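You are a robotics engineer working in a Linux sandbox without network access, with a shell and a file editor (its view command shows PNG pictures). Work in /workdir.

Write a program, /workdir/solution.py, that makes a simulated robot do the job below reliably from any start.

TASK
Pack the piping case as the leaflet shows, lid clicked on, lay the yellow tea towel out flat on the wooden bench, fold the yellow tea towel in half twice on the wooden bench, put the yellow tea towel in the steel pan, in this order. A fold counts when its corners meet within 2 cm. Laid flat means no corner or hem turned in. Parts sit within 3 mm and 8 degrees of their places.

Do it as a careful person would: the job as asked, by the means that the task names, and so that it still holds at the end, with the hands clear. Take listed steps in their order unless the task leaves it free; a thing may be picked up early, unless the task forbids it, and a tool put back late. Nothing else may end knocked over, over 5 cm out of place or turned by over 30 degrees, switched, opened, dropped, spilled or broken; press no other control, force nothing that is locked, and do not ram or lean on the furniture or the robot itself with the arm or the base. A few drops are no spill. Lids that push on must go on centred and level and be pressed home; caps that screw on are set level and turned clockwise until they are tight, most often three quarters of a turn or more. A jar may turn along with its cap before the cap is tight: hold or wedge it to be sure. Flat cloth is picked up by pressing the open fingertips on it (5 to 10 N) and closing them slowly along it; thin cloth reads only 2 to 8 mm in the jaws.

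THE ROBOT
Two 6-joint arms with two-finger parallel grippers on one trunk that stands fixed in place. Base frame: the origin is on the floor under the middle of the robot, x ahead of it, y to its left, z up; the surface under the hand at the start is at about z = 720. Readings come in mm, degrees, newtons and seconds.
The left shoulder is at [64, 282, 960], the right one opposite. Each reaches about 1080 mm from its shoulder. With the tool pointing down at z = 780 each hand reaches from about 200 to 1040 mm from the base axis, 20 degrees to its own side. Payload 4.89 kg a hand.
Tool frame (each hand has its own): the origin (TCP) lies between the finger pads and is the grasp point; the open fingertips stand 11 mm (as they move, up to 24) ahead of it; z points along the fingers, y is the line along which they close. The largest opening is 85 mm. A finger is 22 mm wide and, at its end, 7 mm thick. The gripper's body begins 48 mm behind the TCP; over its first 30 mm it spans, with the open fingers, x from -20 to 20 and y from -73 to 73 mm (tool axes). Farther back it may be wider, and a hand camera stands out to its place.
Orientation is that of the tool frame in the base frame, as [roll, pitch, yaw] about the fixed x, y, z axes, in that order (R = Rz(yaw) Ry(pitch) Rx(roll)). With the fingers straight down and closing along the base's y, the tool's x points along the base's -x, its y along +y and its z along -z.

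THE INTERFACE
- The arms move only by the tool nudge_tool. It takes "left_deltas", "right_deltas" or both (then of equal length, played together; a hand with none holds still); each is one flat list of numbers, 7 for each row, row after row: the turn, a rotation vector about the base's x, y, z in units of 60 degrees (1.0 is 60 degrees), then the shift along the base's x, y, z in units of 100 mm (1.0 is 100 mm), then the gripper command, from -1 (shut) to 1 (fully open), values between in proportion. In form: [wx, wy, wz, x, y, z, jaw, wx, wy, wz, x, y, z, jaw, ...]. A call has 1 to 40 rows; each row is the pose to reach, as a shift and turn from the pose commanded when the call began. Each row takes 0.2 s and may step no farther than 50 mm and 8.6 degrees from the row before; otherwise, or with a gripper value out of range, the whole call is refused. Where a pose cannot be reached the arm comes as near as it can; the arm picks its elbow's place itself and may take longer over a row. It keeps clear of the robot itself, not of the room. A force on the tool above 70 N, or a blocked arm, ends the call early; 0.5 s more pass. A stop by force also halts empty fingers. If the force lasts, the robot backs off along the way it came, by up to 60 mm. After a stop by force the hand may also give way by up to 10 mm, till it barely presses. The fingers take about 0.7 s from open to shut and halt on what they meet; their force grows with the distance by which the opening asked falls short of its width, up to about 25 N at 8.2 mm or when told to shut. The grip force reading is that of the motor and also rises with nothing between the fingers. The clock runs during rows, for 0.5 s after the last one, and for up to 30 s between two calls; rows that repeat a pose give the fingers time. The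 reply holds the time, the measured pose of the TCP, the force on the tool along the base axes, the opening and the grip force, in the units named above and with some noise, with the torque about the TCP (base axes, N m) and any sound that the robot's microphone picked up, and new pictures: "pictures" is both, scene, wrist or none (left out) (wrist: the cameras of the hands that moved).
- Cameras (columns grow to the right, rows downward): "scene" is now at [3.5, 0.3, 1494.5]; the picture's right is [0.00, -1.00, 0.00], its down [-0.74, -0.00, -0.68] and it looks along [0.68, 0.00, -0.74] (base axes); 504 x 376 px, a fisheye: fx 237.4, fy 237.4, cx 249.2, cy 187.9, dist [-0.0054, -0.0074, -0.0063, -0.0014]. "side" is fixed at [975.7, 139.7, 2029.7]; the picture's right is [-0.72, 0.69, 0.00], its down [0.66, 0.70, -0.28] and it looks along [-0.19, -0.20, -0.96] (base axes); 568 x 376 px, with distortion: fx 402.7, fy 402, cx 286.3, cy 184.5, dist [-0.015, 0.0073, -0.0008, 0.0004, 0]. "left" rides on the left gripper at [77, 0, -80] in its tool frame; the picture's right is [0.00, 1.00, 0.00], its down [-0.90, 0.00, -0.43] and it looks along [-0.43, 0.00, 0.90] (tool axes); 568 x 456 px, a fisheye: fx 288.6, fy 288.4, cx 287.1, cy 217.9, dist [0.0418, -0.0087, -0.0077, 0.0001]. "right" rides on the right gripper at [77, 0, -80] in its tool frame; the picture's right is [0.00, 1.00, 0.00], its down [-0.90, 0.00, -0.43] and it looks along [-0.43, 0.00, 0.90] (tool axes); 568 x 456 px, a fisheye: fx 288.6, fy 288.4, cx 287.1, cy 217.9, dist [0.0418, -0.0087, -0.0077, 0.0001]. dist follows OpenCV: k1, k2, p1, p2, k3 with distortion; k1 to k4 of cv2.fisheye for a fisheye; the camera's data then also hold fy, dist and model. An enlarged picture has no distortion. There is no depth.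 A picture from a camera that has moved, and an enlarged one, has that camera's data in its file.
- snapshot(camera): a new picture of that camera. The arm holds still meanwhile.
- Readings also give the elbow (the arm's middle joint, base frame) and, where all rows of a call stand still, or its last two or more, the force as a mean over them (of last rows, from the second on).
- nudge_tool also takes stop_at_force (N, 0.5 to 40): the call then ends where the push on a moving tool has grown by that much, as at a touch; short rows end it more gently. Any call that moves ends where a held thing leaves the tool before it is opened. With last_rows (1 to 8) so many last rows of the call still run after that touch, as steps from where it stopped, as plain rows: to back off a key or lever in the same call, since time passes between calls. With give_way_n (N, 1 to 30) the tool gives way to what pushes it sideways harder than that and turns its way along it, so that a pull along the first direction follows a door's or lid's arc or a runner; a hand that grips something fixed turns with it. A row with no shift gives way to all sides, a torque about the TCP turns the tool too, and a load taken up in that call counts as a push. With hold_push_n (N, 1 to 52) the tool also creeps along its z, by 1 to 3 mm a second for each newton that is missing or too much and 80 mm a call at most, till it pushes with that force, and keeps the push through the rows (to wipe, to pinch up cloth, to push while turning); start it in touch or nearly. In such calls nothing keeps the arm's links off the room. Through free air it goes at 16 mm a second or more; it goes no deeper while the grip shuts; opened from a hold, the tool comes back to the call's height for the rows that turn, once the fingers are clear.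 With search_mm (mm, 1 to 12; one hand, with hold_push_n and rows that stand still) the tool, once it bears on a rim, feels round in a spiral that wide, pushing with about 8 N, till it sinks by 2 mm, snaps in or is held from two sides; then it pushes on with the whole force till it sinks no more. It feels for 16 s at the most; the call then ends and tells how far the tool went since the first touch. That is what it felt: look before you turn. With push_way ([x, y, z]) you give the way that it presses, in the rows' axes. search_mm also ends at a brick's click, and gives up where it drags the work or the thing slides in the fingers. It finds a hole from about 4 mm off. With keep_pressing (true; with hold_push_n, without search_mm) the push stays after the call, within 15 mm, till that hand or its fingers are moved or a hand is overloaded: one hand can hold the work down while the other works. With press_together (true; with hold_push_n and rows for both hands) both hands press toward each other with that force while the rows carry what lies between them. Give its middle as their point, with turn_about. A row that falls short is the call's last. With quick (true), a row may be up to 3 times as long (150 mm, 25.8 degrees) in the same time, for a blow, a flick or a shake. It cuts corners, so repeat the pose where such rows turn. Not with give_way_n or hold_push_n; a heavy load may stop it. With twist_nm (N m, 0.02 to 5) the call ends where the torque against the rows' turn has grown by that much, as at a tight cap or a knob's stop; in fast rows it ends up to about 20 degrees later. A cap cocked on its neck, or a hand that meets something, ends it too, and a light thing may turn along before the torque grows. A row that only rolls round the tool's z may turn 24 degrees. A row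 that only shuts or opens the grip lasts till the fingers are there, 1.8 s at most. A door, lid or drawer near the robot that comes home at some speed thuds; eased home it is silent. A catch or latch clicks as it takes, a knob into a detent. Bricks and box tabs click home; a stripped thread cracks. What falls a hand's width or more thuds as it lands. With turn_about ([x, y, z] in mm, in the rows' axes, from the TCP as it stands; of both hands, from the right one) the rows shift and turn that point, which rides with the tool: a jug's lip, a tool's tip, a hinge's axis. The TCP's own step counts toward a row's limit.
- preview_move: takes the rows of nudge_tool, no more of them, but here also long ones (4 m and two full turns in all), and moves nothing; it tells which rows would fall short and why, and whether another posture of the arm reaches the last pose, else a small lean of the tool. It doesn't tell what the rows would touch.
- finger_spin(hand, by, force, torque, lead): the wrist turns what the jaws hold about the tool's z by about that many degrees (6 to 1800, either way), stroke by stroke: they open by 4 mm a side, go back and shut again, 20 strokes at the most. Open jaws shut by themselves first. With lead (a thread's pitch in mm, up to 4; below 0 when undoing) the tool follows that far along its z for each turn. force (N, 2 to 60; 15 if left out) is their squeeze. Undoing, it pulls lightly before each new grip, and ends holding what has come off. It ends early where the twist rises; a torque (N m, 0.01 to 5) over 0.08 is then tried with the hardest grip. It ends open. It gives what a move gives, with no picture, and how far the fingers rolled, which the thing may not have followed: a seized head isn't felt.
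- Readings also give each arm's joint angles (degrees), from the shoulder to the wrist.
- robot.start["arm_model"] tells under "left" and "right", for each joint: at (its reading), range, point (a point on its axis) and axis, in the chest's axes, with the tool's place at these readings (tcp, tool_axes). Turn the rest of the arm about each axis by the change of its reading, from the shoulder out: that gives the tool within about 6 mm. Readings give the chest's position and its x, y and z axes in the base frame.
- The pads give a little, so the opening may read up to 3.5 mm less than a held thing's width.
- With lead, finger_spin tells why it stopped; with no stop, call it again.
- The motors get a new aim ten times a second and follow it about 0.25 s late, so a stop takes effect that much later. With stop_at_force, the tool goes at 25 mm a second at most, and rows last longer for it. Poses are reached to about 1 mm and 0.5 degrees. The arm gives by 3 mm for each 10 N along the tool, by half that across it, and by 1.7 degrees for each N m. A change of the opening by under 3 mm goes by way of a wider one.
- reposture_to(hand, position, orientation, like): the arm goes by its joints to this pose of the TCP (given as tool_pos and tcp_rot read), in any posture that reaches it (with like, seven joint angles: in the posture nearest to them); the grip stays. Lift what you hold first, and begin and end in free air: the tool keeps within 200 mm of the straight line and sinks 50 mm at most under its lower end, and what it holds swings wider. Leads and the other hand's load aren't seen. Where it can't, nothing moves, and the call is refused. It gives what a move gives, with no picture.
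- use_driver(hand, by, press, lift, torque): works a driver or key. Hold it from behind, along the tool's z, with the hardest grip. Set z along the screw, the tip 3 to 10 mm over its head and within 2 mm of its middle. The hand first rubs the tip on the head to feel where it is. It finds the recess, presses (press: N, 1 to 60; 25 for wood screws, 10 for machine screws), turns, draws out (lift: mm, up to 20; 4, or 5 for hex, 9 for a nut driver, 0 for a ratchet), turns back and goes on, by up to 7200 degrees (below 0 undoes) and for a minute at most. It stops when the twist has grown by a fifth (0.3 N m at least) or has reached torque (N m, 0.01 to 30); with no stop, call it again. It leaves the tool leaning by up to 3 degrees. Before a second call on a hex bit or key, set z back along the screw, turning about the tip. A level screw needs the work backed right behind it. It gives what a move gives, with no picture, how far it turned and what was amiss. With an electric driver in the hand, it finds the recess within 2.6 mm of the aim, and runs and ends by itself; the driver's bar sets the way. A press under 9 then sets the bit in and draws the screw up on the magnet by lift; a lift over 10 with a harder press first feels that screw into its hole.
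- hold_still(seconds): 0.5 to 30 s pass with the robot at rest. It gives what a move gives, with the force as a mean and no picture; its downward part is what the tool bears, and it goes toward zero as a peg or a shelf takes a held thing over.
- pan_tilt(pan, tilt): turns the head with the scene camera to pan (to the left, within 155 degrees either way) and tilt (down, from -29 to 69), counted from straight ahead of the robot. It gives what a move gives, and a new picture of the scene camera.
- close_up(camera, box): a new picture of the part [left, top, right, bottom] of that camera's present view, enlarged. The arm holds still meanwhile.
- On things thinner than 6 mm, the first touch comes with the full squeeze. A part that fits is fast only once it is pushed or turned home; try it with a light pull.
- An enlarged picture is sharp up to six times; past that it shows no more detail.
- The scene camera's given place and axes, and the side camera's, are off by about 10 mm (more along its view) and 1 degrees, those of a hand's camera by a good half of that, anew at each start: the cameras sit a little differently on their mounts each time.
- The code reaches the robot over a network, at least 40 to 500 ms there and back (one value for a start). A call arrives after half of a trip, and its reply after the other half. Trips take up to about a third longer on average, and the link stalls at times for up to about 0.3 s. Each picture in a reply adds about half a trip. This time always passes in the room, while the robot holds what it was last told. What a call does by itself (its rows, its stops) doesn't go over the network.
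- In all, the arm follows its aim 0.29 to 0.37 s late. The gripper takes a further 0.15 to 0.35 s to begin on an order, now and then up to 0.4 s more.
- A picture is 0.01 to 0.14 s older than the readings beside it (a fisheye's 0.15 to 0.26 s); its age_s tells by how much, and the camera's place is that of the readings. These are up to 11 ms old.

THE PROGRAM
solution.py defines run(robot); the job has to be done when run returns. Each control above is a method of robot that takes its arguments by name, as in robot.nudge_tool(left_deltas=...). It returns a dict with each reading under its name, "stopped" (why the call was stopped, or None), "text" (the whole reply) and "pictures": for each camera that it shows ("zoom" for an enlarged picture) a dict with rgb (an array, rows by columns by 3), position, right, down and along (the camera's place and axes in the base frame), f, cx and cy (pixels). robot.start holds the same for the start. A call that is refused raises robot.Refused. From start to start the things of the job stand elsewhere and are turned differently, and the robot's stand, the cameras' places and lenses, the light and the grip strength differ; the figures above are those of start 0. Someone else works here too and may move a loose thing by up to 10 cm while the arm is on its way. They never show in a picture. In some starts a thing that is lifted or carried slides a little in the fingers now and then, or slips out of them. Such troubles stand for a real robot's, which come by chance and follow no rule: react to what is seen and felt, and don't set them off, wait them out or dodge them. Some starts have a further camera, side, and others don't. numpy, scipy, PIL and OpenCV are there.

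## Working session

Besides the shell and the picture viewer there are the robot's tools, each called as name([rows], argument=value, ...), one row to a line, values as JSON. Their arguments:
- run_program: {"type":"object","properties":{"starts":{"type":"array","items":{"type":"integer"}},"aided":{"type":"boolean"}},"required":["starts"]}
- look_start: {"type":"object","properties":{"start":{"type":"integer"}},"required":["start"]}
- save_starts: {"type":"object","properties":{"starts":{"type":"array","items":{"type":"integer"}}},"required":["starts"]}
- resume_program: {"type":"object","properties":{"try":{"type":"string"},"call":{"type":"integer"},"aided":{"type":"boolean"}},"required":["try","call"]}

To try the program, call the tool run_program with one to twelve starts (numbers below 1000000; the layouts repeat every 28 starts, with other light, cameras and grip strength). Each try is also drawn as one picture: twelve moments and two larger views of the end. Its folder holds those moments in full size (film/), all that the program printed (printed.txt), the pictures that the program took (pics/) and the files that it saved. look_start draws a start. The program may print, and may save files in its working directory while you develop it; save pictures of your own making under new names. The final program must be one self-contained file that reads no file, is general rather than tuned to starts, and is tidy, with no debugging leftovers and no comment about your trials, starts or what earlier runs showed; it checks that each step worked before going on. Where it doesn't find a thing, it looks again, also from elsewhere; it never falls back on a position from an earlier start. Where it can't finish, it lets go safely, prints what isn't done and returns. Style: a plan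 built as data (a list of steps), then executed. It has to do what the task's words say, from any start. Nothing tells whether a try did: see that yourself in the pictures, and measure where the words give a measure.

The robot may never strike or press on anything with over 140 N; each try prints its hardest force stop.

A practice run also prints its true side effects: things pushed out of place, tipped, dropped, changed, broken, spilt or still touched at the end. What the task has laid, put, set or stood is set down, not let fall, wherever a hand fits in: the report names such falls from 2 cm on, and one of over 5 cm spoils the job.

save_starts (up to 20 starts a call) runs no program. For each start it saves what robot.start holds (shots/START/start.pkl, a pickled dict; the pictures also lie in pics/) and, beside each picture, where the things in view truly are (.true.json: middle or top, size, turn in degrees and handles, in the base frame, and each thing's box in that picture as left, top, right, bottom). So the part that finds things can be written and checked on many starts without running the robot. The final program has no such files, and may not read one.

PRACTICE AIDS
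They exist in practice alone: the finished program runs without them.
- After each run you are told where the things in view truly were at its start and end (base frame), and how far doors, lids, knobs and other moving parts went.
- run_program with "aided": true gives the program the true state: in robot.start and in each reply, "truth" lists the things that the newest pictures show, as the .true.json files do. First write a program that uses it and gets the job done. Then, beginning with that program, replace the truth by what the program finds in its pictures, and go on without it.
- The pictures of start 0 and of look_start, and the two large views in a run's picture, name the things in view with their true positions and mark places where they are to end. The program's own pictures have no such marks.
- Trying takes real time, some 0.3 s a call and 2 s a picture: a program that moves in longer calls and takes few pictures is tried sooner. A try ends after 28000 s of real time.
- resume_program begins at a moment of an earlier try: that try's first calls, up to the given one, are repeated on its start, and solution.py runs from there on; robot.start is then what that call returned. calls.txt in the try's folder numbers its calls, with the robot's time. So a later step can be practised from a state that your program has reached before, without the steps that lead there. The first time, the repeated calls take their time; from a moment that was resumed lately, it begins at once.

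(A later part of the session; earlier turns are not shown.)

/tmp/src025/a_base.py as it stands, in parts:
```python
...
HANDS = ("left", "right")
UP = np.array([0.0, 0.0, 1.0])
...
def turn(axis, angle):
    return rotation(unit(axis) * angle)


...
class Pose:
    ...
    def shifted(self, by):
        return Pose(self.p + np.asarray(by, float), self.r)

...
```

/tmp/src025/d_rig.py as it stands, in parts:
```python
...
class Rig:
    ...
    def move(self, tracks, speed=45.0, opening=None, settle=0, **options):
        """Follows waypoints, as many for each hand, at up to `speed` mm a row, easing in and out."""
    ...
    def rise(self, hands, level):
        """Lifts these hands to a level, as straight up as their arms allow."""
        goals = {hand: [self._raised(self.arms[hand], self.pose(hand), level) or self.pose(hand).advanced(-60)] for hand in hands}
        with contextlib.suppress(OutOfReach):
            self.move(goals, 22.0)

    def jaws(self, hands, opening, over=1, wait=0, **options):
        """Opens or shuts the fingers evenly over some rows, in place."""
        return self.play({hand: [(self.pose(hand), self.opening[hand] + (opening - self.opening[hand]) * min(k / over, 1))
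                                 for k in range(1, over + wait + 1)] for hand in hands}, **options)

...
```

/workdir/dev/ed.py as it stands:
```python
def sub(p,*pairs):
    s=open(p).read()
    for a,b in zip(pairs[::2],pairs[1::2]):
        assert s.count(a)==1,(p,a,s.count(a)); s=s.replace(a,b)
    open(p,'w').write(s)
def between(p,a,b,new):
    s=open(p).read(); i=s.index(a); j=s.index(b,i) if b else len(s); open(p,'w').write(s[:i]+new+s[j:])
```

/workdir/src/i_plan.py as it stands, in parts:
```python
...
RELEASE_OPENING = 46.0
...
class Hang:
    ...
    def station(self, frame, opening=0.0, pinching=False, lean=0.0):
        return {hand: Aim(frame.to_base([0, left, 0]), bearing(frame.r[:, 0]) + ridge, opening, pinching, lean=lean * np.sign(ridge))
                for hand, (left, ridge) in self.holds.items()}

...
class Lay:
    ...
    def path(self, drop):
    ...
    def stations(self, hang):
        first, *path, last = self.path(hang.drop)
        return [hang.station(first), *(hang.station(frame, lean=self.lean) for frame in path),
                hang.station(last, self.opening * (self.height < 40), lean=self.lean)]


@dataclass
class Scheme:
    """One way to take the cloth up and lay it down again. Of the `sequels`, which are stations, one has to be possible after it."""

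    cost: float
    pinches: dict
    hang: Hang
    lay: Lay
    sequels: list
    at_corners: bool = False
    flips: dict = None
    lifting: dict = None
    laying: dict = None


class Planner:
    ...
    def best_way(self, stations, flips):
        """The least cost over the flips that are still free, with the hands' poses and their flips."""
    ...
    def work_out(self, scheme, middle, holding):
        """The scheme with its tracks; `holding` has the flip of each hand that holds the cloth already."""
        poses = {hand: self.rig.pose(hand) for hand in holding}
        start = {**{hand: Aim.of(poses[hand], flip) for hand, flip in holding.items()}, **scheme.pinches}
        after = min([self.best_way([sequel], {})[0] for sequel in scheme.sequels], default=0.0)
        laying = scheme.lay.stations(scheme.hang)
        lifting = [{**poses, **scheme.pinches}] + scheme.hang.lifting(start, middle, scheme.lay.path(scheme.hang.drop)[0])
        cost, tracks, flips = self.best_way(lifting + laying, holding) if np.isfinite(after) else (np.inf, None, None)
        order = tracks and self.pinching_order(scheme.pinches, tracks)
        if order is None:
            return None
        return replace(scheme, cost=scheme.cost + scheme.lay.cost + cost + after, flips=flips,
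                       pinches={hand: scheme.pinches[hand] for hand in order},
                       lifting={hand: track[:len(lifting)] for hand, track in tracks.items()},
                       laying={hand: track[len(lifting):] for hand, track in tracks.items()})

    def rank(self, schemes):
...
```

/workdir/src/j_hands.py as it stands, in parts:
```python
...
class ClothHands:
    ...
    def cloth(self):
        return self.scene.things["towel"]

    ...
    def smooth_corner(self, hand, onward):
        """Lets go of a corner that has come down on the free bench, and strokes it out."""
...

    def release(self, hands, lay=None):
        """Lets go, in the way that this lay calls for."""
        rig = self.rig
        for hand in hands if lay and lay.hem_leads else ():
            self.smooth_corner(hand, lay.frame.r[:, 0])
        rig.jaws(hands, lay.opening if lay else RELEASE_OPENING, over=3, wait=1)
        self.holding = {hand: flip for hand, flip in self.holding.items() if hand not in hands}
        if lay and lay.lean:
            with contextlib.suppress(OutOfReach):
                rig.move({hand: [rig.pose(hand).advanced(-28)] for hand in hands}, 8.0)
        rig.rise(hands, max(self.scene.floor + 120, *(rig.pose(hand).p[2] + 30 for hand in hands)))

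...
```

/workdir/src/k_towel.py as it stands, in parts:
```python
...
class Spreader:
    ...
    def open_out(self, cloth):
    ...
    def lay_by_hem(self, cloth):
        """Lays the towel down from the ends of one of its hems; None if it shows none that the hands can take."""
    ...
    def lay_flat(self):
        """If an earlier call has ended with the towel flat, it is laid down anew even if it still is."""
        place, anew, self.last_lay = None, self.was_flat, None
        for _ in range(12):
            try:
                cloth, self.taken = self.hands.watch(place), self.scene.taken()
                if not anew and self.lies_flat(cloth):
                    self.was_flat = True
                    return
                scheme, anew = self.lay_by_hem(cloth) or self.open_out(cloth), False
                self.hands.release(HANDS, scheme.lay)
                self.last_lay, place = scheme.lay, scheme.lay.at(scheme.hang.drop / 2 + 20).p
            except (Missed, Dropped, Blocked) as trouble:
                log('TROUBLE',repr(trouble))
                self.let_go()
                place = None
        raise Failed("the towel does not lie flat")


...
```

```bash
cd /workdir && cat > /tmp/e4.py <<'EOF'
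exec(open('dev/ed.py').read())
sub('src/i_plan.py','''                hang.station(last, self.opening * (self.height < 40), lean=self.lean)]
''','''                hang.station(last, self.opening * (self.height < 40), lean=self.lean)]

    def leaving(self, hang):
        """The station to which leaning hands draw back from the cloth."""
        back = self.path(hang.drop)[-1].shifted(self.frame.r @ turn([0, 1, 0], self.lean) @ UP * 28)
        return [hang.station(back, self.opening, lean=self.lean)] if self.lean else []
''',
'''    laying: dict = None
''','''    laying: dict = None
    leaving: dict = None
''',
'self.best_way(lifting + laying, holding)','self.best_way(lifting + laying + scheme.lay.leaving(scheme.hang), holding)',
'''        return replace(scheme, cost=scheme.cost + scheme.lay.cost + cost + after, flips=flips,
                       pinches={hand: scheme.pinches[hand] for hand in order},
                       lifting={hand: track[:len(lifting)] for hand, track in tracks.items()},
                       laying={hand: track[len(lifting):] for hand, track in tracks.items()})
''','''        marks = [0, len(lifting), len(lifting) + len(laying), None]
        lifting, laying, leaving = [{hand: track[first:last] for hand, track in tracks.items()} for first, last in zip(marks, marks[1:])]
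        return replace(scheme, cost=scheme.cost + scheme.lay.cost + cost + after, flips=flips, lifting=lifting, laying=laying,
                       leaving=leaving, pinches={hand: scheme.pinches[hand] for hand in order})
''')
between('src/j_hands.py','    def release(self','        rig.rise(hands, max(','''    def release(self, hands, scheme=None):
        """Lets go, in the way that the scheme just followed calls for."""
        rig, lay = self.rig, scheme and scheme.lay
        for hand in hands if lay and lay.hem_leads else ():
            self.smooth_corner(hand, lay.frame.r[:, 0])
        rig.jaws(hands, lay.opening if lay else RELEASE_OPENING, over=3, wait=1)
        self.holding = {hand: flip for hand, flip in self.holding.items() if hand not in hands}
        if lay and lay.lean:
            rig.move(scheme.leaving, 8.0)
''')
sub('src/k_towel.py','''scheme, anew = self.lay_by_hem(cloth) or self.open_out(cloth), False
                self.hands.release(HANDS, scheme.lay)''','''scheme, anew = self.lay_by_hem(cloth) or self.open_out(cloth), False
                self.hands.release(HANDS, scheme)''','self.hands.release(HANDS, scheme.lay)','self.hands.release(HANDS, scheme)')
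EOF
python /tmp/e4.py; python dev/build.py rec cloth; timeout 500 dev/kinall.sh 1 5 11 16 24 19 7 4; python dev/t_kin.py 22 -v | cut -c1-220 | grep -v "VARY\|PEEK\|PINCH"
```

```text
2997 lines
1 OK cpu33 move243 gap26 clear12 costs [61 89 159 156 133 11] []
4 OK cpu27 move291 gap11 clear13 costs [34 51 218 56 97 225 4] []
5 OK cpu34 move251 gap35 clear4 costs [35 42 143 69 91 11] []
7 OK cpu38 move349 gap14 clear8 costs [34 52 168 16 39 70 131 123 136 28] ["TROUBLE Blocked(there is no way to lay the towel down)"]
11 OK cpu32 move241 gap16 clear9 costs [15 53 148 96 58 9] []
16 OK cpu27 move248 gap52 clear2 costs [76 36 175 128 147 14] []
19 OK cpu28 move244 gap28 clear12 costs [24 24 109 128 68 9] []
24 OK cpu25 move248 gap36 clear8 costs [52 26 149 93 91 9] []
== lay_flat
FLAT? [170. 196. 195. 169.] needs [248. 123. 223. 150.] blunt 29 wavy 29 area 0.247 room 54 1.0
HEMS [([662, -546], 37, 0.3)]
CORNERS [([662, -546], 37, 0.3)]
  plan 12 8 7 [] 0
TROUBLE Unreachable('no corner of the towel is within reach')
FLAT? [170. 196. 195. 169.] needs [248. 123. 223. 150.] blunt 29 wavy 29 area 0.247 room 54 1.0
HEMS [([662, -546], 37, 0.3)]
CORNERS [([662, -546], 37, 0.3)]
  plan 12 8 7 [] 0
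TROUBLE Unreachable('no corner of the towel is within reach')
FLAT? [170. 196. 195. 169.] needs [248. 123. 223. 150.] blunt 29 wavy 29 area 0.247 room 54 1.0
HEMS [([662, -546], 37, 0.3)]
CORNERS [([662, -546], 37, 0.3)]
  plan 12 8 7 [] 0
TROUBLE Unreachable('no corner of the towel is within reach')
FLAT? [170. 196. 195. 169.] needs [248. 123. 223. 150.] blunt 29 wavy 29 area 0.247 room 54 1.0
HEMS [([662, -546], 37, 0.3)]
CORNERS [([662, -546], 37, 0.3)]
  plan 12 8 7 [] 0
TROUBLE Unreachable('no corner of the towel is within reach')
FLAT? [170. 196. 195. 169.] needs [248. 123. 223. 150.] blunt 29 wavy 29 area 0.247 room 54 1.0
HEMS [([662, -546], 37, 0.3)]
CORNERS [([662, -546], 37, 0.3)]
  plan 12 8 7 [] 0
TROUBLE Unreachable('no corner of the towel is within reach')
FLAT? [170. 196. 195. 169.] needs [248. 123. 223. 150.] blunt 29 wavy 29 area 0.247 room 54 1.0
HEMS [([662, -546], 37, 0.3)]
CORNERS [([662, -546], 37, 0.3)]
  plan 12 8 7 [] 0
TROUBLE Unreachable('no corner of the towel is within reach')
FLAT? [170. 196. 195. 169.] needs [248. 123. 223. 150.] blunt 29 wavy 29 area 0.247 room 54 1.0
HEMS [([662, -546], 37, 0.3)]
CORNERS [([662, -546], 37, 0.3)]
  plan 12 8 7 [] 0
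TROUBLE Unreachable('no corner of the towel is within reach')
FLAT? [170. 196. 195. 169.] needs [248. 123. 223. 150.] blunt 29 wavy 29 area 0.247 room 54 1.0
HEMS [([662, -546], 37, 0.3)]
CORNERS [([662, -546], 37, 0.3)]
  plan 12 8 7 [] 0
TROUBLE Unreachable('no corner of the towel is within reach')
FLAT? [170. 196. 195. 169.] needs [248. 123. 223. 150.] blunt 29 wavy 29 area 0.247 room 54 1.0
HEMS [([662, -546], 37, 0.3)]
CORNERS [([662, -546], 37, 0.3)]
  plan 12 8 7 [] 0
TROUBLE Unreachable('no corner of the towel is within reach')
FLAT? [170. 196. 195. 169.] needs [248. 123. 223. 150.] blunt 29 wavy 29 area 0.247 room 54 1.0
HEMS [([662, -546], 37, 0.3)]
CORNERS [([662, -546], 37, 0.3)]
  plan 12 8 7 [] 0
TROUBLE Unreachable('no corner of the towel is within reach')
FLAT? [170. 196. 195. 169.] needs [248. 123. 223. 150.] blunt 29 wavy 29 area 0.247 room 54 1.0
HEMS [([662, -546], 37, 0.3)]
CORNERS [([662, -546], 37, 0.3)]
  plan 12 8 7 [] 0
TROUBLE Unreachable('no corner of the towel is within reach')
FLAT? [170. 196. 195. 169.] needs [248. 123. 223. 150.] blunt 29 wavy 29 area 0.247 room 54 1.0
HEMS [([662, -546], 37, 0.3)]
CORNERS [([662, -546], 37, 0.3)]
  plan 12 8 7 [] 0
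TROUBLE Unreachable('no corner of the towel is within reach')
22 Failed('the towel does not lie flat') in lay_flat cpu10 move16 gap328 clear64 costs [] ["TROUBLE Unreachable('no corner of the towel is within reach')", "TROUBLE Unreachable('no corner of the towel is within reach')"]
```

```bash
cd /workdir && (OMP_NUM_THREADS=1 nohup python dev/t_kin.py 26 27 > /tmp/kin2627.out 2>&1 &) ; sleep 1; python -c "import ast;ast.parse(open('/workdir/solution.py').read())"
```

```text
(no output)
```

run_program(starts=[112,113,115,117,118,121,122,124,125,128,131,136], aided=true)

```text
start 112: the program ran to its end; ended at 1011 s after 383 calls; force stops 0; side effects: none; picture: runs/026_start112/film.png
truly, at the start (base frame, mm): piping case middle [588.0, 245.0, 736.0], turned -90.0 degrees; red piping tip middle [707.0, 393.0, 741.0], turned -164.0 degrees; orange piping tip middle [564.0, 24.0, 741.0], turned -38.0 degrees; yellow piping tip middle [498.0, 287.0, 741.0], turned 143.0 degrees; green piping tip middle [792.0, 435.0, 741.0], turned -49.0 degrees; teal piping tip middle [606.0, 85.0, 741.0], turned -19.0 degrees; blue piping tip middle [749.0, 293.0, 749.0], turned 7.0 degrees; purple piping tip middle [741.0, 67.0, 741.0], turned 118.0 degrees; pink piping tip middle [758.0, 413.0, 730.0], turned -162.0 degrees; brown piping tip middle [534.0, 405.0, 741.0], turned 171.0 degrees; case lid middle [848.0, 245.0, 769.0], turned -90.0 degrees; yellow tea towel middle [749.0, -59.0, 742.0], its own corners [[742.0, -10.0, 721.0], [664.0, -95.0, 721.0], [774.0, -170.0, 721.0], [873.0, 30.0, 721.0]], 29% lying open; wooden bench top [821.0, -90.0, 720.0], turned 90.0 degrees; towel pan top [668.0, -402.0, 724.0], turned -80.0 degrees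; steel pan middle [668.0, -402.0, 740.0], turned -80.0 degrees; black pastry board middle [788.0, 245.0, 724.0], turned -90.0 degrees
truly, at the end (base frame, mm): piping case middle [588.0, 245.0, 736.0], turned -90.0 degrees; red piping tip middle [707.0, 393.0, 741.0], turned -164.0 degrees; orange piping tip middle [564.0, 264.0, 755.0], turned -70.0 degrees; yellow piping tip middle [498.0, 287.0, 741.0], turned 143.0 degrees; green piping tip middle [564.0, 187.0, 755.0], turned -15.0 degrees; teal piping tip middle [612.0, 321.0, 755.0], turned -44.0 degrees; blue piping tip middle [749.0, 293.0, 749.0], turned 7.0 degrees; purple piping tip middle [612.0, 245.0, 755.0], turned 131.0 degrees; pink piping tip middle [758.0, 413.0, 730.0], turned -162.0 degrees; brown piping tip middle [534.0, 405.0, 741.0], turned 171.0 degrees; case lid middle [588.0, 245.0, 768.0], turned -90.0 degrees; yellow tea towel middle [662.0, -409.0, 733.0], its own corners [[556.0, -355.0, 725.0], [566.0, -339.0, 726.0], [564.0, -342.0, 727.0], [558.0, -351.0, 733.0]], 26% lying open; wooden bench top [821.0, -90.0, 720.0], turned 90.0 degrees; towel pan top [668.0, -402.0, 724.0], turned -80.0 degrees
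The job is done.

start 113: the program ran to its end; ended at 780 s after 336 calls; force stops 0; side effects: none; picture: runs/026_start113/film.png
truly, at the start (base frame, mm): piping case middle [688.0, 295.0, 736.0], turned -90.0 degrees; red piping tip middle [744.0, 501.0, 741.0], turned 113.0 degrees; orange piping tip middle [851.0, 262.0, 749.0], turned -52.0 degrees; yellow piping tip middle [591.0, 269.0, 741.0], turned -37.0 degrees; green piping tip middle [617.0, 426.0, 741.0], turned -109.0 degrees; teal piping tip middle [841.0, 463.0, 730.0], turned 1.0 degrees; blue piping tip middle [837.0, 87.0, 741.0], turned 131.0 degrees; purple piping tip middle [793.0, 253.0, 749.0], turned -4.0 degrees; pink piping tip middle [874.0, 479.0, 741.0], turned 1.0 degrees; brown piping tip middle [918.0, 135.0, 741.0], turned 120.0 degrees; case lid middle [945.0, 299.0, 769.0], turned -91.0 degrees; yellow tea towel middle [789.0, -35.0, 743.0], its own corners [[791.0, 10.0, 721.0], [702.0, -68.0, 727.0], [752.0, -187.0, 721.0], [912.0, 63.0, 721.0]], 29% lying open; wooden bench top [921.0, -40.0, 720.0], turned 90.0 degrees; towel pan top [863.0, -425.0, 724.0], turned -86.0 degrees; black pastry board middle [885.0, 300.0, 724.0], turned -91.0 degrees
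truly, at the end (base frame, mm): piping case middle [688.0, 295.0, 736.0], turned -90.0 degrees; red piping tip middle [744.0, 501.0, 741.0], turned 113.0 degrees; orange piping tip middle [851.0, 262.0, 749.0], turned -52.0 degrees; yellow piping tip middle [591.0, 269.0, 741.0], turned -37.0 degrees; green piping tip middle [617.0, 426.0, 741.0], turned -109.0 degrees; teal piping tip middle [841.0, 463.0, 730.0], turned 1.0 degrees; blue piping tip middle [713.0, 333.0, 755.0], turned 147.0 degrees; purple piping tip middle [793.0, 253.0, 749.0], turned -4.0 degrees; pink piping tip middle [874.0, 479.0, 741.0], turned 1.0 degrees; brown piping tip middle [713.0, 219.0, 755.0], turned 76.0 degrees; case lid middle [688.0, 295.0, 768.0], turned -90.0 degrees; yellow tea towel middle [875.0, -427.0, 730.0], its own corners [[969.0, -358.0, 731.0], [971.0, -351.0, 728.0], [972.0, -348.0, 725.0], [972.0, -362.0, 725.0]], 26% lying open; wooden bench top [921.0, -40.0, 720.0], turned 90.0 degrees; towel pan top [863.0, -425.0, 724.0], turned -86.0 degrees
The job is done.

start 115: the program ran to its end; ended at 790 s after 349 calls; force stops 0; side effects: none; picture: runs/026_start115/film.png
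truly, at the start (base frame, mm): piping case middle [624.0, 390.0, 736.0], turned 94.0 degrees; red piping tip middle [603.0, 199.0, 741.0], turned -92.0 degrees; orange piping tip middle [1030.0, 300.0, 741.0], turned -3.0 degrees; yellow piping tip middle [846.0, 155.0, 741.0], turned 17.0 degrees; green piping tip middle [695.0, 251.0, 741.0], turned 116.0 degrees; teal piping tip middle [879.0, 86.0, 741.0], turned 132.0 degrees; blue piping tip middle [766.0, 318.0, 749.0], turned -93.0 degrees; purple piping tip middle [650.0, 240.0, 741.0], turned 101.0 degrees; pink piping tip middle [690.0, 121.0, 741.0], turned 13.0 degrees; brown piping tip middle [872.0, 487.0, 741.0], turned 176.0 degrees; case lid middle [898.0, 295.0, 769.0], turned -90.0 degrees; yellow tea towel middle [777.0, -94.0, 740.0], its own corners [[779.0, -45.0, 721.0], [685.0, -122.0, 721.0], [707.0, -151.0, 779.0], [908.0, -18.0, 721.0]], 26% lying open; wooden bench top [871.0, -40.0, 720.0], turned 90.0 degrees; towel pan top [688.0, -322.0, 724.0], turned -85.0 degrees; steel pan middle [688.0, -322.0, 740.0], turned -85.0 degrees; black pastry board middle [838.0, 295.0, 724.0], turned -90.0 degrees
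truly, at the end (base frame, mm): piping case middle [623.0, 392.0, 736.0], turned 93.0 degrees; red piping tip middle [651.0, 336.0, 755.0], turned -133.0 degrees; orange piping tip middle [1030.0, 300.0, 741.0], turned -3.0 degrees; yellow piping tip middle [646.0, 412.0, 755.0], turned 36.0 degrees; green piping tip middle [695.0, 251.0, 741.0], turned 116.0 degrees; teal piping tip middle [604.0, 314.0, 755.0], turned 90.0 degrees; blue piping tip middle [766.0, 318.0, 749.0], turned -93.0 degrees; purple piping tip middle [650.0, 240.0, 741.0], turned 101.0 degrees; pink piping tip middle [597.0, 428.0, 755.0], turned -28.0 degrees; brown piping tip middle [872.0, 487.0, 741.0], turned 176.0 degrees; case lid middle [623.0, 392.0, 768.0], turned -86.0 degrees; yellow tea towel middle [688.0, -326.0, 728.0], its own corners [[587.0, -260.0, 725.0], [586.0, -258.0, 729.0], [592.0, -257.0, 737.0], [584.0, -263.0, 735.0]], 26% lying open; wooden bench top [871.0, -40.0, 720.0], turned 90.0 degrees; towel pan top [688.0, -322.0, 724.0], turned -85.0 degrees
The job is done.

start 117: the program ran to its end; ended at 1119 s after 487 calls; force stops 0; side effects: none; picture: runs/026_start117/film.png
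truly, at the start (base frame, mm): piping case middle [637.0, 350.0, 736.0], turned -85.0 degrees; red piping tip middle [642.0, 137.0, 741.0], turned -7.0 degrees; orange piping tip middle [877.0, 481.0, 741.0], turned -130.0 degrees; yellow piping tip middle [777.0, 237.0, 749.0], turned -9.0 degrees; green piping tip middle [801.0, 378.0, 749.0], turned -67.0 degrees; teal piping tip middle [753.0, 464.0, 741.0], turned -110.0 degrees; blue piping tip middle [696.0, 120.0, 741.0], turned 111.0 degrees; purple piping tip middle [772.0, 88.0, 741.0], turned 26.0 degrees; pink piping tip middle [781.0, 131.0, 730.0], turned 5.0 degrees; brown piping tip middle [736.0, 316.0, 749.0], turned 145.0 degrees; case lid middle [898.0, 295.0, 769.0], turned -90.0 degrees; yellow tea towel middle [711.0, 2.0, 740.0], its own corners [[703.0, 28.0, 721.0], [637.0, -48.0, 721.0], [641.0, -23.0, 731.0], [820.0, 82.0, 721.0]], 24% lying open; wooden bench top [871.0, -40.0, 720.0], turned 90.0 degrees; towel pan top [854.0, -369.0, 724.0], turned -86.0 degrees
truly, at the end (base frame, mm): piping case middle [638.0, 351.0, 736.0], turned -86.0 degrees; red piping tip middle [610.0, 405.0, 755.0], turned -40.0 degrees; orange piping tip middle [877.0, 481.0, 741.0], turned -130.0 degrees; yellow piping tip middle [777.0, 237.0, 749.0], turned -9.0 degrees; green piping tip middle [801.0, 378.0, 749.0], turned -67.0 degrees; teal piping tip middle [753.0, 464.0, 741.0], turned -110.0 degrees; blue piping tip middle [660.0, 390.0, 755.0], turned 125.0 degrees; purple piping tip middle [662.0, 352.0, 755.0], turned 15.0 degrees; pink piping tip middle [664.0, 314.0, 755.0], turned -164.0 degrees; brown piping tip middle [736.0, 316.0, 749.0], turned 145.0 degrees; case lid middle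 [638.0, 351.0, 768.0], turned -86.0 degrees; yellow tea towel middle [743.0, 25.0, 723.0], its own corners [[556.0, 198.0, 726.0], [949.0, 142.0, 721.0], [940.0, -143.0, 721.0], [528.0, -115.0, 721.0]], 93% lying open; wooden bench top [871.0, -40.0, 720.0], turned 90.0 degrees; towel pan top [855.0, -369.0, 724.0], turned -86.0 degrees; piping case leaflet middle [1093.0, 37.0, 853.0], turned -89.0 degrees
TIMEUP

start 118: the program ran to its end; ended at 1014 s after 439 calls; force stops 0; side effects: none; picture: runs/026_start118/film.png
truly, at the start (base frame, mm): piping case middle [459.0, 289.0, 736.0], turned 86.0 degrees; red piping tip middle [659.0, 308.0, 749.0], turned -129.0 degrees; orange piping tip middle [519.0, 162.0, 730.0], turned -114.0 degrees; yellow piping tip middle [634.0, 214.0, 749.0], turned 58.0 degrees; green piping tip middle [576.0, 235.0, 749.0], turned -154.0 degrees; teal piping tip middle [727.0, 91.0, 741.0], turned -35.0 degrees; blue piping tip middle [453.0, 39.0, 741.0], turned 40.0 degrees; purple piping tip middle [581.0, 354.0, 749.0], turned -30.0 degrees; pink piping tip middle [885.0, 281.0, 741.0], turned 106.0 degrees; brown piping tip middle [542.0, 26.0, 741.0], turned 69.0 degrees; case lid middle [748.0, 245.0, 769.0], turned -90.0 degrees; yellow tea towel middle [651.0, -100.0, 741.0], its own corners [[658.0, -50.0, 721.0], [552.0, -114.0, 721.0], [561.0, -232.0, 721.0], [798.0, -35.0, 721.0]], 34% lying open; wooden bench top [721.0, -90.0, 720.0], turned 90.0 degrees; towel pan top [702.0, -443.0, 724.0], turned -68.0 degrees; black pastry board middle [688.0, 245.0, 724.0], turned -90.0 degrees; steel pan middle [702.0, -443.0, 740.0], turned -68.0 degrees
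truly, at the end (base frame, mm): piping case middle [460.0, 291.0, 736.0], turned 86.0 degrees; red piping tip middle [659.0, 308.0, 749.0], turned -129.0 degrees; orange piping tip middle [524.0, 176.0, 730.0], turned 123.0 degrees; yellow piping tip middle [634.0, 214.0, 749.0], turned 58.0 degrees; green piping tip middle [576.0, 235.0, 749.0], turned -154.0 degrees; teal piping tip middle [431.0, 217.0, 755.0], turned -78.0 degrees; blue piping tip middle [434.0, 255.0, 755.0], turned 7.0 degrees; purple piping tip middle [581.0, 354.0, 749.0], turned -30.0 degrees; pink piping tip middle [885.0, 281.0, 741.0], turned 106.0 degrees; brown piping tip middle [442.0, 368.0, 755.0], turned 36.0 degrees; case lid middle [460.0, 291.0, 768.0], turned -94.0 degrees; yellow tea towel middle [497.0, -3.0, 745.0], its own corners [[521.0, -56.0, 721.0], [549.0, -62.0, 721.0], [453.0, 14.0, 721.0], [473.0, 29.0, 721.0]], 19% lying open; wooden bench top [721.0, -90.0, 720.0], turned 90.0 degrees; towel pan top [702.0, -443.0, 724.0], turned -68.0 degrees
Could not put the towel in the pan: the fingers do not get hold of the towel.
TIMEUP

start 121: the program ran to its end; ended at 1009 s after 371 calls; force stops 0; side effects: pastry towel is still touched; picture: runs/026_start121/film.png
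truly, at the start (base frame, mm): piping case middle [363.0, 556.0, 736.0], turned -93.0 degrees; red piping tip middle [489.0, 695.0, 741.0], turned -57.0 degrees; orange piping tip middle [585.0, 731.0, 741.0], turned -12.0 degrees; yellow piping tip middle [558.0, 627.0, 749.0], turned -124.0 degrees; green piping tip middle [507.0, 644.0, 749.0], turned -120.0 degrees; teal piping tip middle [415.0, 344.0, 741.0], turned -115.0 degrees; blue piping tip middle [743.0, 613.0, 741.0], turned 36.0 degrees; purple piping tip middle [485.0, 384.0, 741.0], turned -154.0 degrees; pink piping tip middle [560.0, 580.0, 749.0], turned 101.0 degrees; brown piping tip middle [646.0, 321.0, 741.0], turned 56.0 degrees; case lid middle [648.0, 545.0, 769.0], turned -90.0 degrees; yellow tea towel middle [542.0, 222.0, 742.0], its own corners [[541.0, 271.0, 721.0], [456.0, 205.0, 745.0], [460.0, 97.0, 722.0], [695.0, 274.0, 721.0]], 29% lying open; wooden bench top [620.0, 210.0, 720.0], turned 90.0 degrees; towel pan top [494.0, -127.0, 724.0], turned -61.0 degrees; steel pan middle [494.0, -127.0, 740.0], turned -61.0 degrees
truly, at the end (base frame, mm): piping case middle [364.0, 558.0, 736.0], turned -93.0 degrees; red piping tip middle [489.0, 695.0, 741.0], turned -57.0 degrees; orange piping tip middle [585.0, 731.0, 741.0], turned -12.0 degrees; yellow piping tip middle [558.0, 627.0, 749.0], turned -124.0 degrees; green piping tip middle [507.0, 644.0, 749.0], turned -120.0 degrees; teal piping tip middle [392.0, 633.0, 755.0], turned -67.0 degrees; blue piping tip middle [743.0, 613.0, 741.0], turned 36.0 degrees; purple piping tip middle [388.0, 557.0, 755.0], turned -113.0 degrees; pink piping tip middle [560.0, 580.0, 749.0], turned 101.0 degrees; brown piping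 tip middle [384.0, 481.0, 755.0], turned 56.0 degrees; case lid middle [364.0, 558.0, 768.0], turned -93.0 degrees; yellow tea towel middle [685.0, 253.0, 753.0], its own corners [[551.0, 303.0, 731.0], [827.0, 361.0, 867.0], [715.0, 338.0, 738.0], [580.0, 31.0, 744.0]], 39% lying open; wooden bench top [620.0, 210.0, 720.0], turned 90.0 degrees; towel pan top [494.0, -127.0, 724.0], turned -61.0 degrees; piping case leaflet middle [889.0, 297.0, 853.0], turned -84.0 degrees; black pastry board middle [588.0, 545.0, 724.0], turned -90.0 degrees
TIMEUP

start 122: the program ran to its end; ended at 726 s after 308 calls; force stops 0; side effects: none; picture: runs/026_start122/film.png
truly, at the start (base frame, mm): piping case middle [624.0, 242.0, 736.0], turned -91.0 degrees; red piping tip middle [668.0, 420.0, 741.0], turned -2.0 degrees; orange piping tip middle [772.0, 263.0, 749.0], turned 25.0 degrees; yellow piping tip middle [876.0, 24.0, 741.0], turned 110.0 degrees; green piping tip middle [741.0, 139.0, 749.0], turned 43.0 degrees; teal piping tip middle [769.0, 414.0, 730.0], turned 7.0 degrees; blue piping tip middle [743.0, 436.0, 741.0], turned -127.0 degrees; purple piping tip middle [1009.0, 290.0, 741.0], turned -177.0 degrees; pink piping tip middle [744.0, 89.0, 741.0], turned -63.0 degrees; brown piping tip middle [943.0, 67.0, 741.0], turned 11.0 degrees; case lid middle [898.0, 245.0, 769.0], turned -90.0 degrees; yellow tea towel middle [711.0, -113.0, 743.0], its own corners [[678.0, -67.0, 721.0], [643.0, -185.0, 723.0], [735.0, -204.0, 764.0], [796.0, 24.0, 721.0]], 29% lying open; wooden bench top [871.0, -90.0, 720.0], turned 90.0 degrees; towel pan top [810.0, -408.0, 724.0], turned -100.0 degrees
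truly, at the end (base frame, mm): piping case middle [624.0, 241.0, 736.0], turned -92.0 degrees; red piping tip middle [668.0, 420.0, 741.0], turned -2.0 degrees; orange piping tip middle [772.0, 263.0, 749.0], turned 25.0 degrees; yellow piping tip middle [599.0, 223.0, 755.0], turned 64.0 degrees; green piping tip middle [741.0, 139.0, 749.0], turned 43.0 degrees; teal piping tip middle [769.0, 414.0, 730.0], turned 7.0 degrees; blue piping tip middle [743.0, 436.0, 741.0], turned -127.0 degrees; purple piping tip middle [1009.0, 290.0, 741.0], turned -177.0 degrees; pink piping tip middle [647.0, 202.0, 755.0], turned -105.0 degrees; brown piping tip middle [646.0, 164.0, 755.0], turned -25.0 degrees; case lid middle [624.0, 241.0, 768.0], turned -92.0 degrees; yellow tea towel middle [795.0, -419.0, 737.0], its own corners [[920.0, -366.0, 725.0], [910.0, -357.0, 734.0], [909.0, -356.0, 725.0], [793.0, -409.0, 731.0]], 25% lying open; wooden bench top [871.0, -90.0, 720.0], turned 90.0 degrees; towel pan top [810.0, -408.0, 724.0], turned -100.0 degrees
The job is done.

start 124: the program ran to its end; ended at 1049 s after 429 calls; force stops 0; side effects: none; picture: runs/026_start124/film.png
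truly, at the start (base frame, mm): piping case middle [611.0, 387.0, 736.0], turned 106.0 degrees; red piping tip middle [822.0, 281.0, 749.0], turned 108.0 degrees; orange piping tip middle [609.0, 186.0, 741.0], turned 92.0 degrees; yellow piping tip middle [741.0, 386.0, 749.0], turned 52.0 degrees; green piping tip middle [795.0, 401.0, 749.0], turned 158.0 degrees; teal piping tip middle [747.0, 469.0, 741.0], turned 102.0 degrees; blue piping tip middle [888.0, 453.0, 741.0], turned -54.0 degrees; purple piping tip middle [741.0, 74.0, 741.0], turned 168.0 degrees; pink piping tip middle [781.0, 123.0, 730.0], turned 2.0 degrees; brown piping tip middle [697.0, 84.0, 741.0], turned 7.0 degrees; case lid middle [918.0, 284.0, 769.0], turned -88.0 degrees; yellow tea towel middle [820.0, -58.0, 740.0], its own corners [[816.0, -11.0, 721.0], [759.0, -120.0, 721.0], [758.0, -94.0, 737.0], [948.0, 21.0, 721.0]], 26% lying open; wooden bench top [871.0, -40.0, 720.0], turned 90.0 degrees; towel pan top [747.0, -322.0, 724.0], turned -72.0 degrees; steel pan middle [747.0, -322.0, 740.0], turned -72.0 degrees
truly, at the end (base frame, mm): piping case middle [611.0, 387.0, 736.0], turned 106.0 degrees; red piping tip middle [810.0, 298.0, 749.0], turned 114.0 degrees; orange piping tip middle [640.0, 375.0, 755.0], turned 63.0 degrees; yellow piping tip middle [741.0, 386.0, 749.0], turned 52.0 degrees; green piping tip middle [795.0, 401.0, 749.0], turned 158.0 degrees; teal piping tip middle [747.0, 469.0, 741.0], turned 102.0 degrees; blue piping tip middle [888.0, 453.0, 741.0], turned -54.0 degrees; purple piping tip middle [588.0, 380.0, 755.0], turned 128.0 degrees; pink piping tip middle [578.0, 417.0, 755.0], turned 125.0 degrees; brown piping tip middle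 [567.0, 454.0, 755.0], turned -12.0 degrees; case lid middle [611.0, 387.0, 768.0], turned -74.0 degrees; yellow tea towel middle [626.0, -22.0, 726.0], its own corners [[564.0, -117.0, 730.0], [545.0, -101.0, 736.0], [552.0, -107.0, 723.0], [549.0, -108.0, 721.0]], 26% lying open; wooden bench top [871.0, -40.0, 720.0], turned 90.0 degrees; towel pan top [747.0, -322.0, 724.0], turned -72.0 degrees
Could not put the towel in the pan: the fingers do not get hold of the towel.
TIMEUP

start 125: the program ran to its end; ended at 1163 s after 449 calls; force stops 0; side effects: none; picture: runs/026_start125/film.png
truly, at the start (base frame, mm): piping case middle [552.0, 223.0, 736.0], turned -90.0 degrees; red piping tip middle [757.0, 361.0, 741.0], turned 2.0 degrees; orange piping tip middle [826.0, 347.0, 741.0], turned -91.0 degrees; yellow piping tip middle [762.0, 127.0, 749.0], turned -27.0 degrees; green piping tip middle [697.0, -25.0, 741.0], turned 30.0 degrees; teal piping tip middle [679.0, 133.0, 749.0], turned 14.0 degrees; blue piping tip middle [736.0, 350.0, 730.0], turned 66.0 degrees; purple piping tip middle [693.0, 369.0, 741.0], turned 104.0 degrees; pink piping tip middle [827.0, 39.0, 741.0], turned 30.0 degrees; brown piping tip middle [694.0, 210.0, 749.0], turned -112.0 degrees; case lid middle [848.0, 195.0, 769.0], turned -90.0 degrees; yellow tea towel middle [781.0, -98.0, 744.0], its own corners [[773.0, -57.0, 722.0], [696.0, -143.0, 722.0], [718.0, -148.0, 773.0], [906.0, -3.0, 721.0]], 25% lying open; wooden bench top [820.0, -140.0, 720.0], turned 90.0 degrees; towel pan top [787.0, -484.0, 724.0], turned -76.0 degrees; black pastry board middle [788.0, 195.0, 724.0], turned -90.0 degrees
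truly, at the end (base frame, mm): piping case middle [552.0, 223.0, 736.0], turned -89.0 degrees; red piping tip middle [757.0, 361.0, 741.0], turned 2.0 degrees; orange piping tip middle [826.0, 347.0, 741.0], turned -91.0 degrees; yellow piping tip middle [762.0, 127.0, 749.0], turned -27.0 degrees; green piping tip middle [529.0, 166.0, 755.0], turned 133.0 degrees; teal piping tip middle [679.0, 133.0, 749.0], turned 14.0 degrees; blue piping tip middle [736.0, 350.0, 730.0], turned 66.0 degrees; purple piping tip middle [693.0, 369.0, 741.0], turned 104.0 degrees; pink piping tip middle [576.0, 186.0, 755.0], turned 14.0 degrees; brown piping tip middle [694.0, 210.0, 749.0], turned -112.0 degrees; case lid middle [552.0, 223.0, 768.0], turned -89.0 degrees; yellow tea towel middle [773.0, -507.0, 739.0], its own corners [[851.0, -392.0, 725.0], [831.0, -386.0, 725.0], [777.0, -418.0, 725.0], [815.0, -481.0, 726.0]], 28% lying open; wooden bench top [820.0, -140.0, 720.0], turned 90.0 degrees; towel pan top [787.0, -484.0, 724.0], turned -76.0 degrees; steel pan middle [787.0, -484.0, 740.0], turned -76.0 degrees
Could not fold the towel in half again: a pose was out of reach.
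TIMEUP

start 128: the program ran to its end; ended at 1079 s after 488 calls; force stops 0; side effects: none; picture: runs/026_start128/film.png
truly, at the start (base frame, mm): piping case middle [688.0, 295.0, 736.0], turned -90.0 degrees; red piping tip middle [985.0, 371.0, 749.0], turned 95.0 degrees; orange piping tip middle [831.0, 499.0, 741.0], turned -90.0 degrees; yellow piping tip middle [779.0, 382.0, 749.0], turned -77.0 degrees; green piping tip middle [797.0, 107.0, 741.0], turned -82.0 degrees; teal piping tip middle [898.0, 478.0, 741.0], turned -60.0 degrees; blue piping tip middle [620.0, 137.0, 741.0], turned -97.0 degrees; purple piping tip middle [777.0, 443.0, 741.0], turned 5.0 degrees; pink piping tip middle [725.0, 447.0, 741.0], turned 98.0 degrees; brown piping tip middle [920.0, 371.0, 749.0], turned -1.0 degrees; case lid middle [937.0, 201.0, 769.0], turned 83.0 degrees; yellow tea towel middle [772.0, -20.0, 742.0], its own corners [[761.0, 25.0, 721.0], [691.0, -66.0, 731.0], [719.0, -117.0, 721.0], [884.0, 94.0, 721.0]], 28% lying open; wooden bench top [920.0, -40.0, 720.0], turned 90.0 degrees; towel pan top [874.0, -394.0, 724.0], turned -115.0 degrees
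truly, at the end (base frame, mm): piping case middle [689.0, 295.0, 736.0], turned -90.0 degrees; red piping tip middle [985.0, 371.0, 749.0], turned 95.0 degrees; orange piping tip middle [831.0, 499.0, 741.0], turned -90.0 degrees; yellow piping tip middle [779.0, 382.0, 749.0], turned -77.0 degrees; green piping tip middle [665.0, 238.0, 755.0], turned -67.0 degrees; teal piping tip middle [898.0, 478.0, 741.0], turned -60.0 degrees; blue piping tip middle [714.0, 332.0, 755.0], turned -141.0 degrees; purple piping tip middle [777.0, 443.0, 741.0], turned 5.0 degrees; pink piping tip middle [725.0, 447.0, 741.0], turned 98.0 degrees; brown piping tip middle [920.0, 371.0, 749.0], turned -1.0 degrees; case lid middle [689.0, 295.0, 768.0], turned 90.0 degrees; yellow tea towel middle [704.0, -30.0, 721.0], its own corners [[877.0, -215.0, 724.0], [792.0, 128.0, 723.0], [571.0, 139.0, 665.0], [604.0, -196.0, 721.0]], 83% lying open; wooden bench top [920.0, -40.0, 720.0], turned 90.0 degrees; towel pan top [942.0, -418.0, 724.0], turned -120.0 degrees
TIMEUP

start 131: the program ran to its end; ended at 185 s after 82 calls; force stops 0; side effects: none; picture: runs/026_start131/film.png
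truly, at the start (base frame, mm): piping case middle [588.0, 245.0, 736.0], turned -90.0 degrees; red piping tip middle [583.0, 425.0, 741.0], turned -11.0 degrees; orange piping tip middle [678.0, 255.0, 749.0], turned -138.0 degrees; yellow piping tip middle [765.0, 394.0, 741.0], turned 145.0 degrees; green piping tip middle [764.0, 243.0, 749.0], turned 26.0 degrees; teal piping tip middle [693.0, 335.0, 749.0], turned 90.0 degrees; blue piping tip middle [498.0, 211.0, 741.0], turned -161.0 degrees; purple piping tip middle [740.0, 315.0, 749.0], turned -136.0 degrees; pink piping tip middle [805.0, 444.0, 741.0], turned 141.0 degrees; brown piping tip middle [739.0, 81.0, 730.0], turned 175.0 degrees; case lid middle [848.0, 245.0, 769.0], turned -90.0 degrees; yellow tea towel middle [694.0, -105.0, 743.0], its own corners [[701.0, -60.0, 721.0], [602.0, -109.0, 738.0], [620.0, -178.0, 758.0], [836.0, -53.0, 721.0]], 26% lying open; wooden bench top [821.0, -90.0, 720.0], turned 90.0 degrees; towel pan top [681.0, -470.0, 724.0], turned -107.0 degrees; black pastry board middle [788.0, 245.0, 724.0], turned -90.0 degrees
truly, at the end (base frame, mm): piping case middle [588.0, 245.0, 736.0], turned -90.0 degrees; red piping tip middle [583.0, 425.0, 741.0], turned -11.0 degrees; orange piping tip middle [678.0, 255.0, 749.0], turned -138.0 degrees; yellow piping tip middle [765.0, 394.0, 741.0], turned 145.0 degrees; green piping tip middle [764.0, 243.0, 749.0], turned 26.0 degrees; teal piping tip middle [693.0, 335.0, 749.0], turned 90.0 degrees; blue piping tip middle [498.0, 211.0, 741.0], turned -161.0 degrees; purple piping tip middle [740.0, 315.0, 749.0], turned -136.0 degrees; pink piping tip middle [805.0, 444.0, 741.0], turned 141.0 degrees;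 brown piping tip middle [739.0, 81.0, 730.0], turned 175.0 degrees; case lid middle [848.0, 245.0, 769.0], turned -90.0 degrees; yellow tea towel middle [694.0, -105.0, 743.0], its own corners [[701.0, -60.0, 721.0], [602.0, -109.0, 738.0], [620.0, -178.0, 758.0], [836.0, -53.0, 721.0]], 26% lying open; wooden bench top [821.0, -90.0, 720.0], turned 90.0 degrees; towel pan top [681.0, -470.0, 724.0], turned -107.0 degrees
Could not find the things of the job: the case, its lid, the leaflet, the towel and the pan were not all found.
Not done: find the things of the job; put the brown tip on its peg; put the pink tip on its peg; put the purple tip on its peg; put the blue tip on its peg; put the teal tip on its peg; put the green tip on its peg; put the yellow tip on its peg; put the orange tip on its peg; put the red tip on its peg; click the lid on; lay the towel out flat; fold the towel in half; fold the towel in half again; put the towel in the pan.

start 136: the program ran to its end; ended at 1112 s after 491 calls; force stops 0; side effects: none; picture: runs/026_start136/film.png
truly, at the start (base frame, mm): piping case middle [638.0, 287.0, 736.0], turned -88.0 degrees; red piping tip middle [795.0, 355.0, 749.0], turned 32.0 degrees; orange piping tip middle [590.0, 101.0, 741.0], turned 51.0 degrees; yellow piping tip middle [907.0, 86.0, 741.0], turned -158.0 degrees; green piping tip middle [730.0, 349.0, 749.0], turned 39.0 degrees; teal piping tip middle [713.0, 75.0, 741.0], turned 18.0 degrees; blue piping tip middle [783.0, 287.0, 749.0], turned 113.0 degrees; purple piping tip middle [752.0, 215.0, 749.0], turned 57.0 degrees; pink piping tip middle [680.0, 439.0, 741.0], turned 107.0 degrees; brown piping tip middle [772.0, 119.0, 730.0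], turned -112.0 degrees; case lid middle [913.0, 304.0, 769.0], turned 99.0 degrees; yellow tea towel middle [731.0, -80.0, 744.0], its own corners [[714.0, -42.0, 721.0], [651.0, -143.0, 728.0], [746.0, -202.0, 730.0], [841.0, 12.0, 721.0]], 25% lying open; wooden bench top [871.0, -40.0, 720.0], turned 90.0 degrees; towel pan top [760.0, -394.0, 724.0], turned -70.0 degrees; black pastry board middle [838.0, 295.0, 724.0], turned -90.0 degrees; steel pan middle [760.0, -394.0, 740.0], turned -70.0 degrees
truly, at the end (base frame, mm): piping case middle [639.0, 287.0, 736.0], turned -89.0 degrees; red piping tip middle [795.0, 355.0, 749.0], turned 32.0 degrees; orange piping tip middle [614.0, 306.0, 755.0], turned 0.0 degrees; yellow piping tip middle [615.0, 268.0, 755.0], turned 158.0 degrees; green piping tip middle [730.0, 349.0, 749.0], turned 39.0 degrees; teal piping tip middle [661.0, 363.0, 755.0], turned -26.0 degrees; blue piping tip middle [783.0, 287.0, 749.0], turned 113.0 degrees; purple piping tip middle [752.0, 215.0, 749.0], turned 57.0 degrees; pink piping tip middle [680.0, 439.0, 741.0], turned 107.0 degrees; brown piping tip middle [665.0, 212.0, 755.0], turned -131.0 degrees; case lid middle [639.0, 287.0, 768.0], turned 91.0 degrees; yellow tea towel middle [742.0, -62.0, 722.0], its own corners [[530.0, 90.0, 722.0], [944.0, 94.0, 727.0], [921.0, -214.0, 721.0], [550.0, -225.0, 721.0]], 94% lying open; wooden bench top [871.0, -40.0, 720.0], turned 90.0 degrees; towel pan top [760.0, -394.0, 724.0], turned -70.0 degrees; piping case leaflet middle [1097.0, 65.0, 853.0], turned -90.0 degrees
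TIMEUP
```

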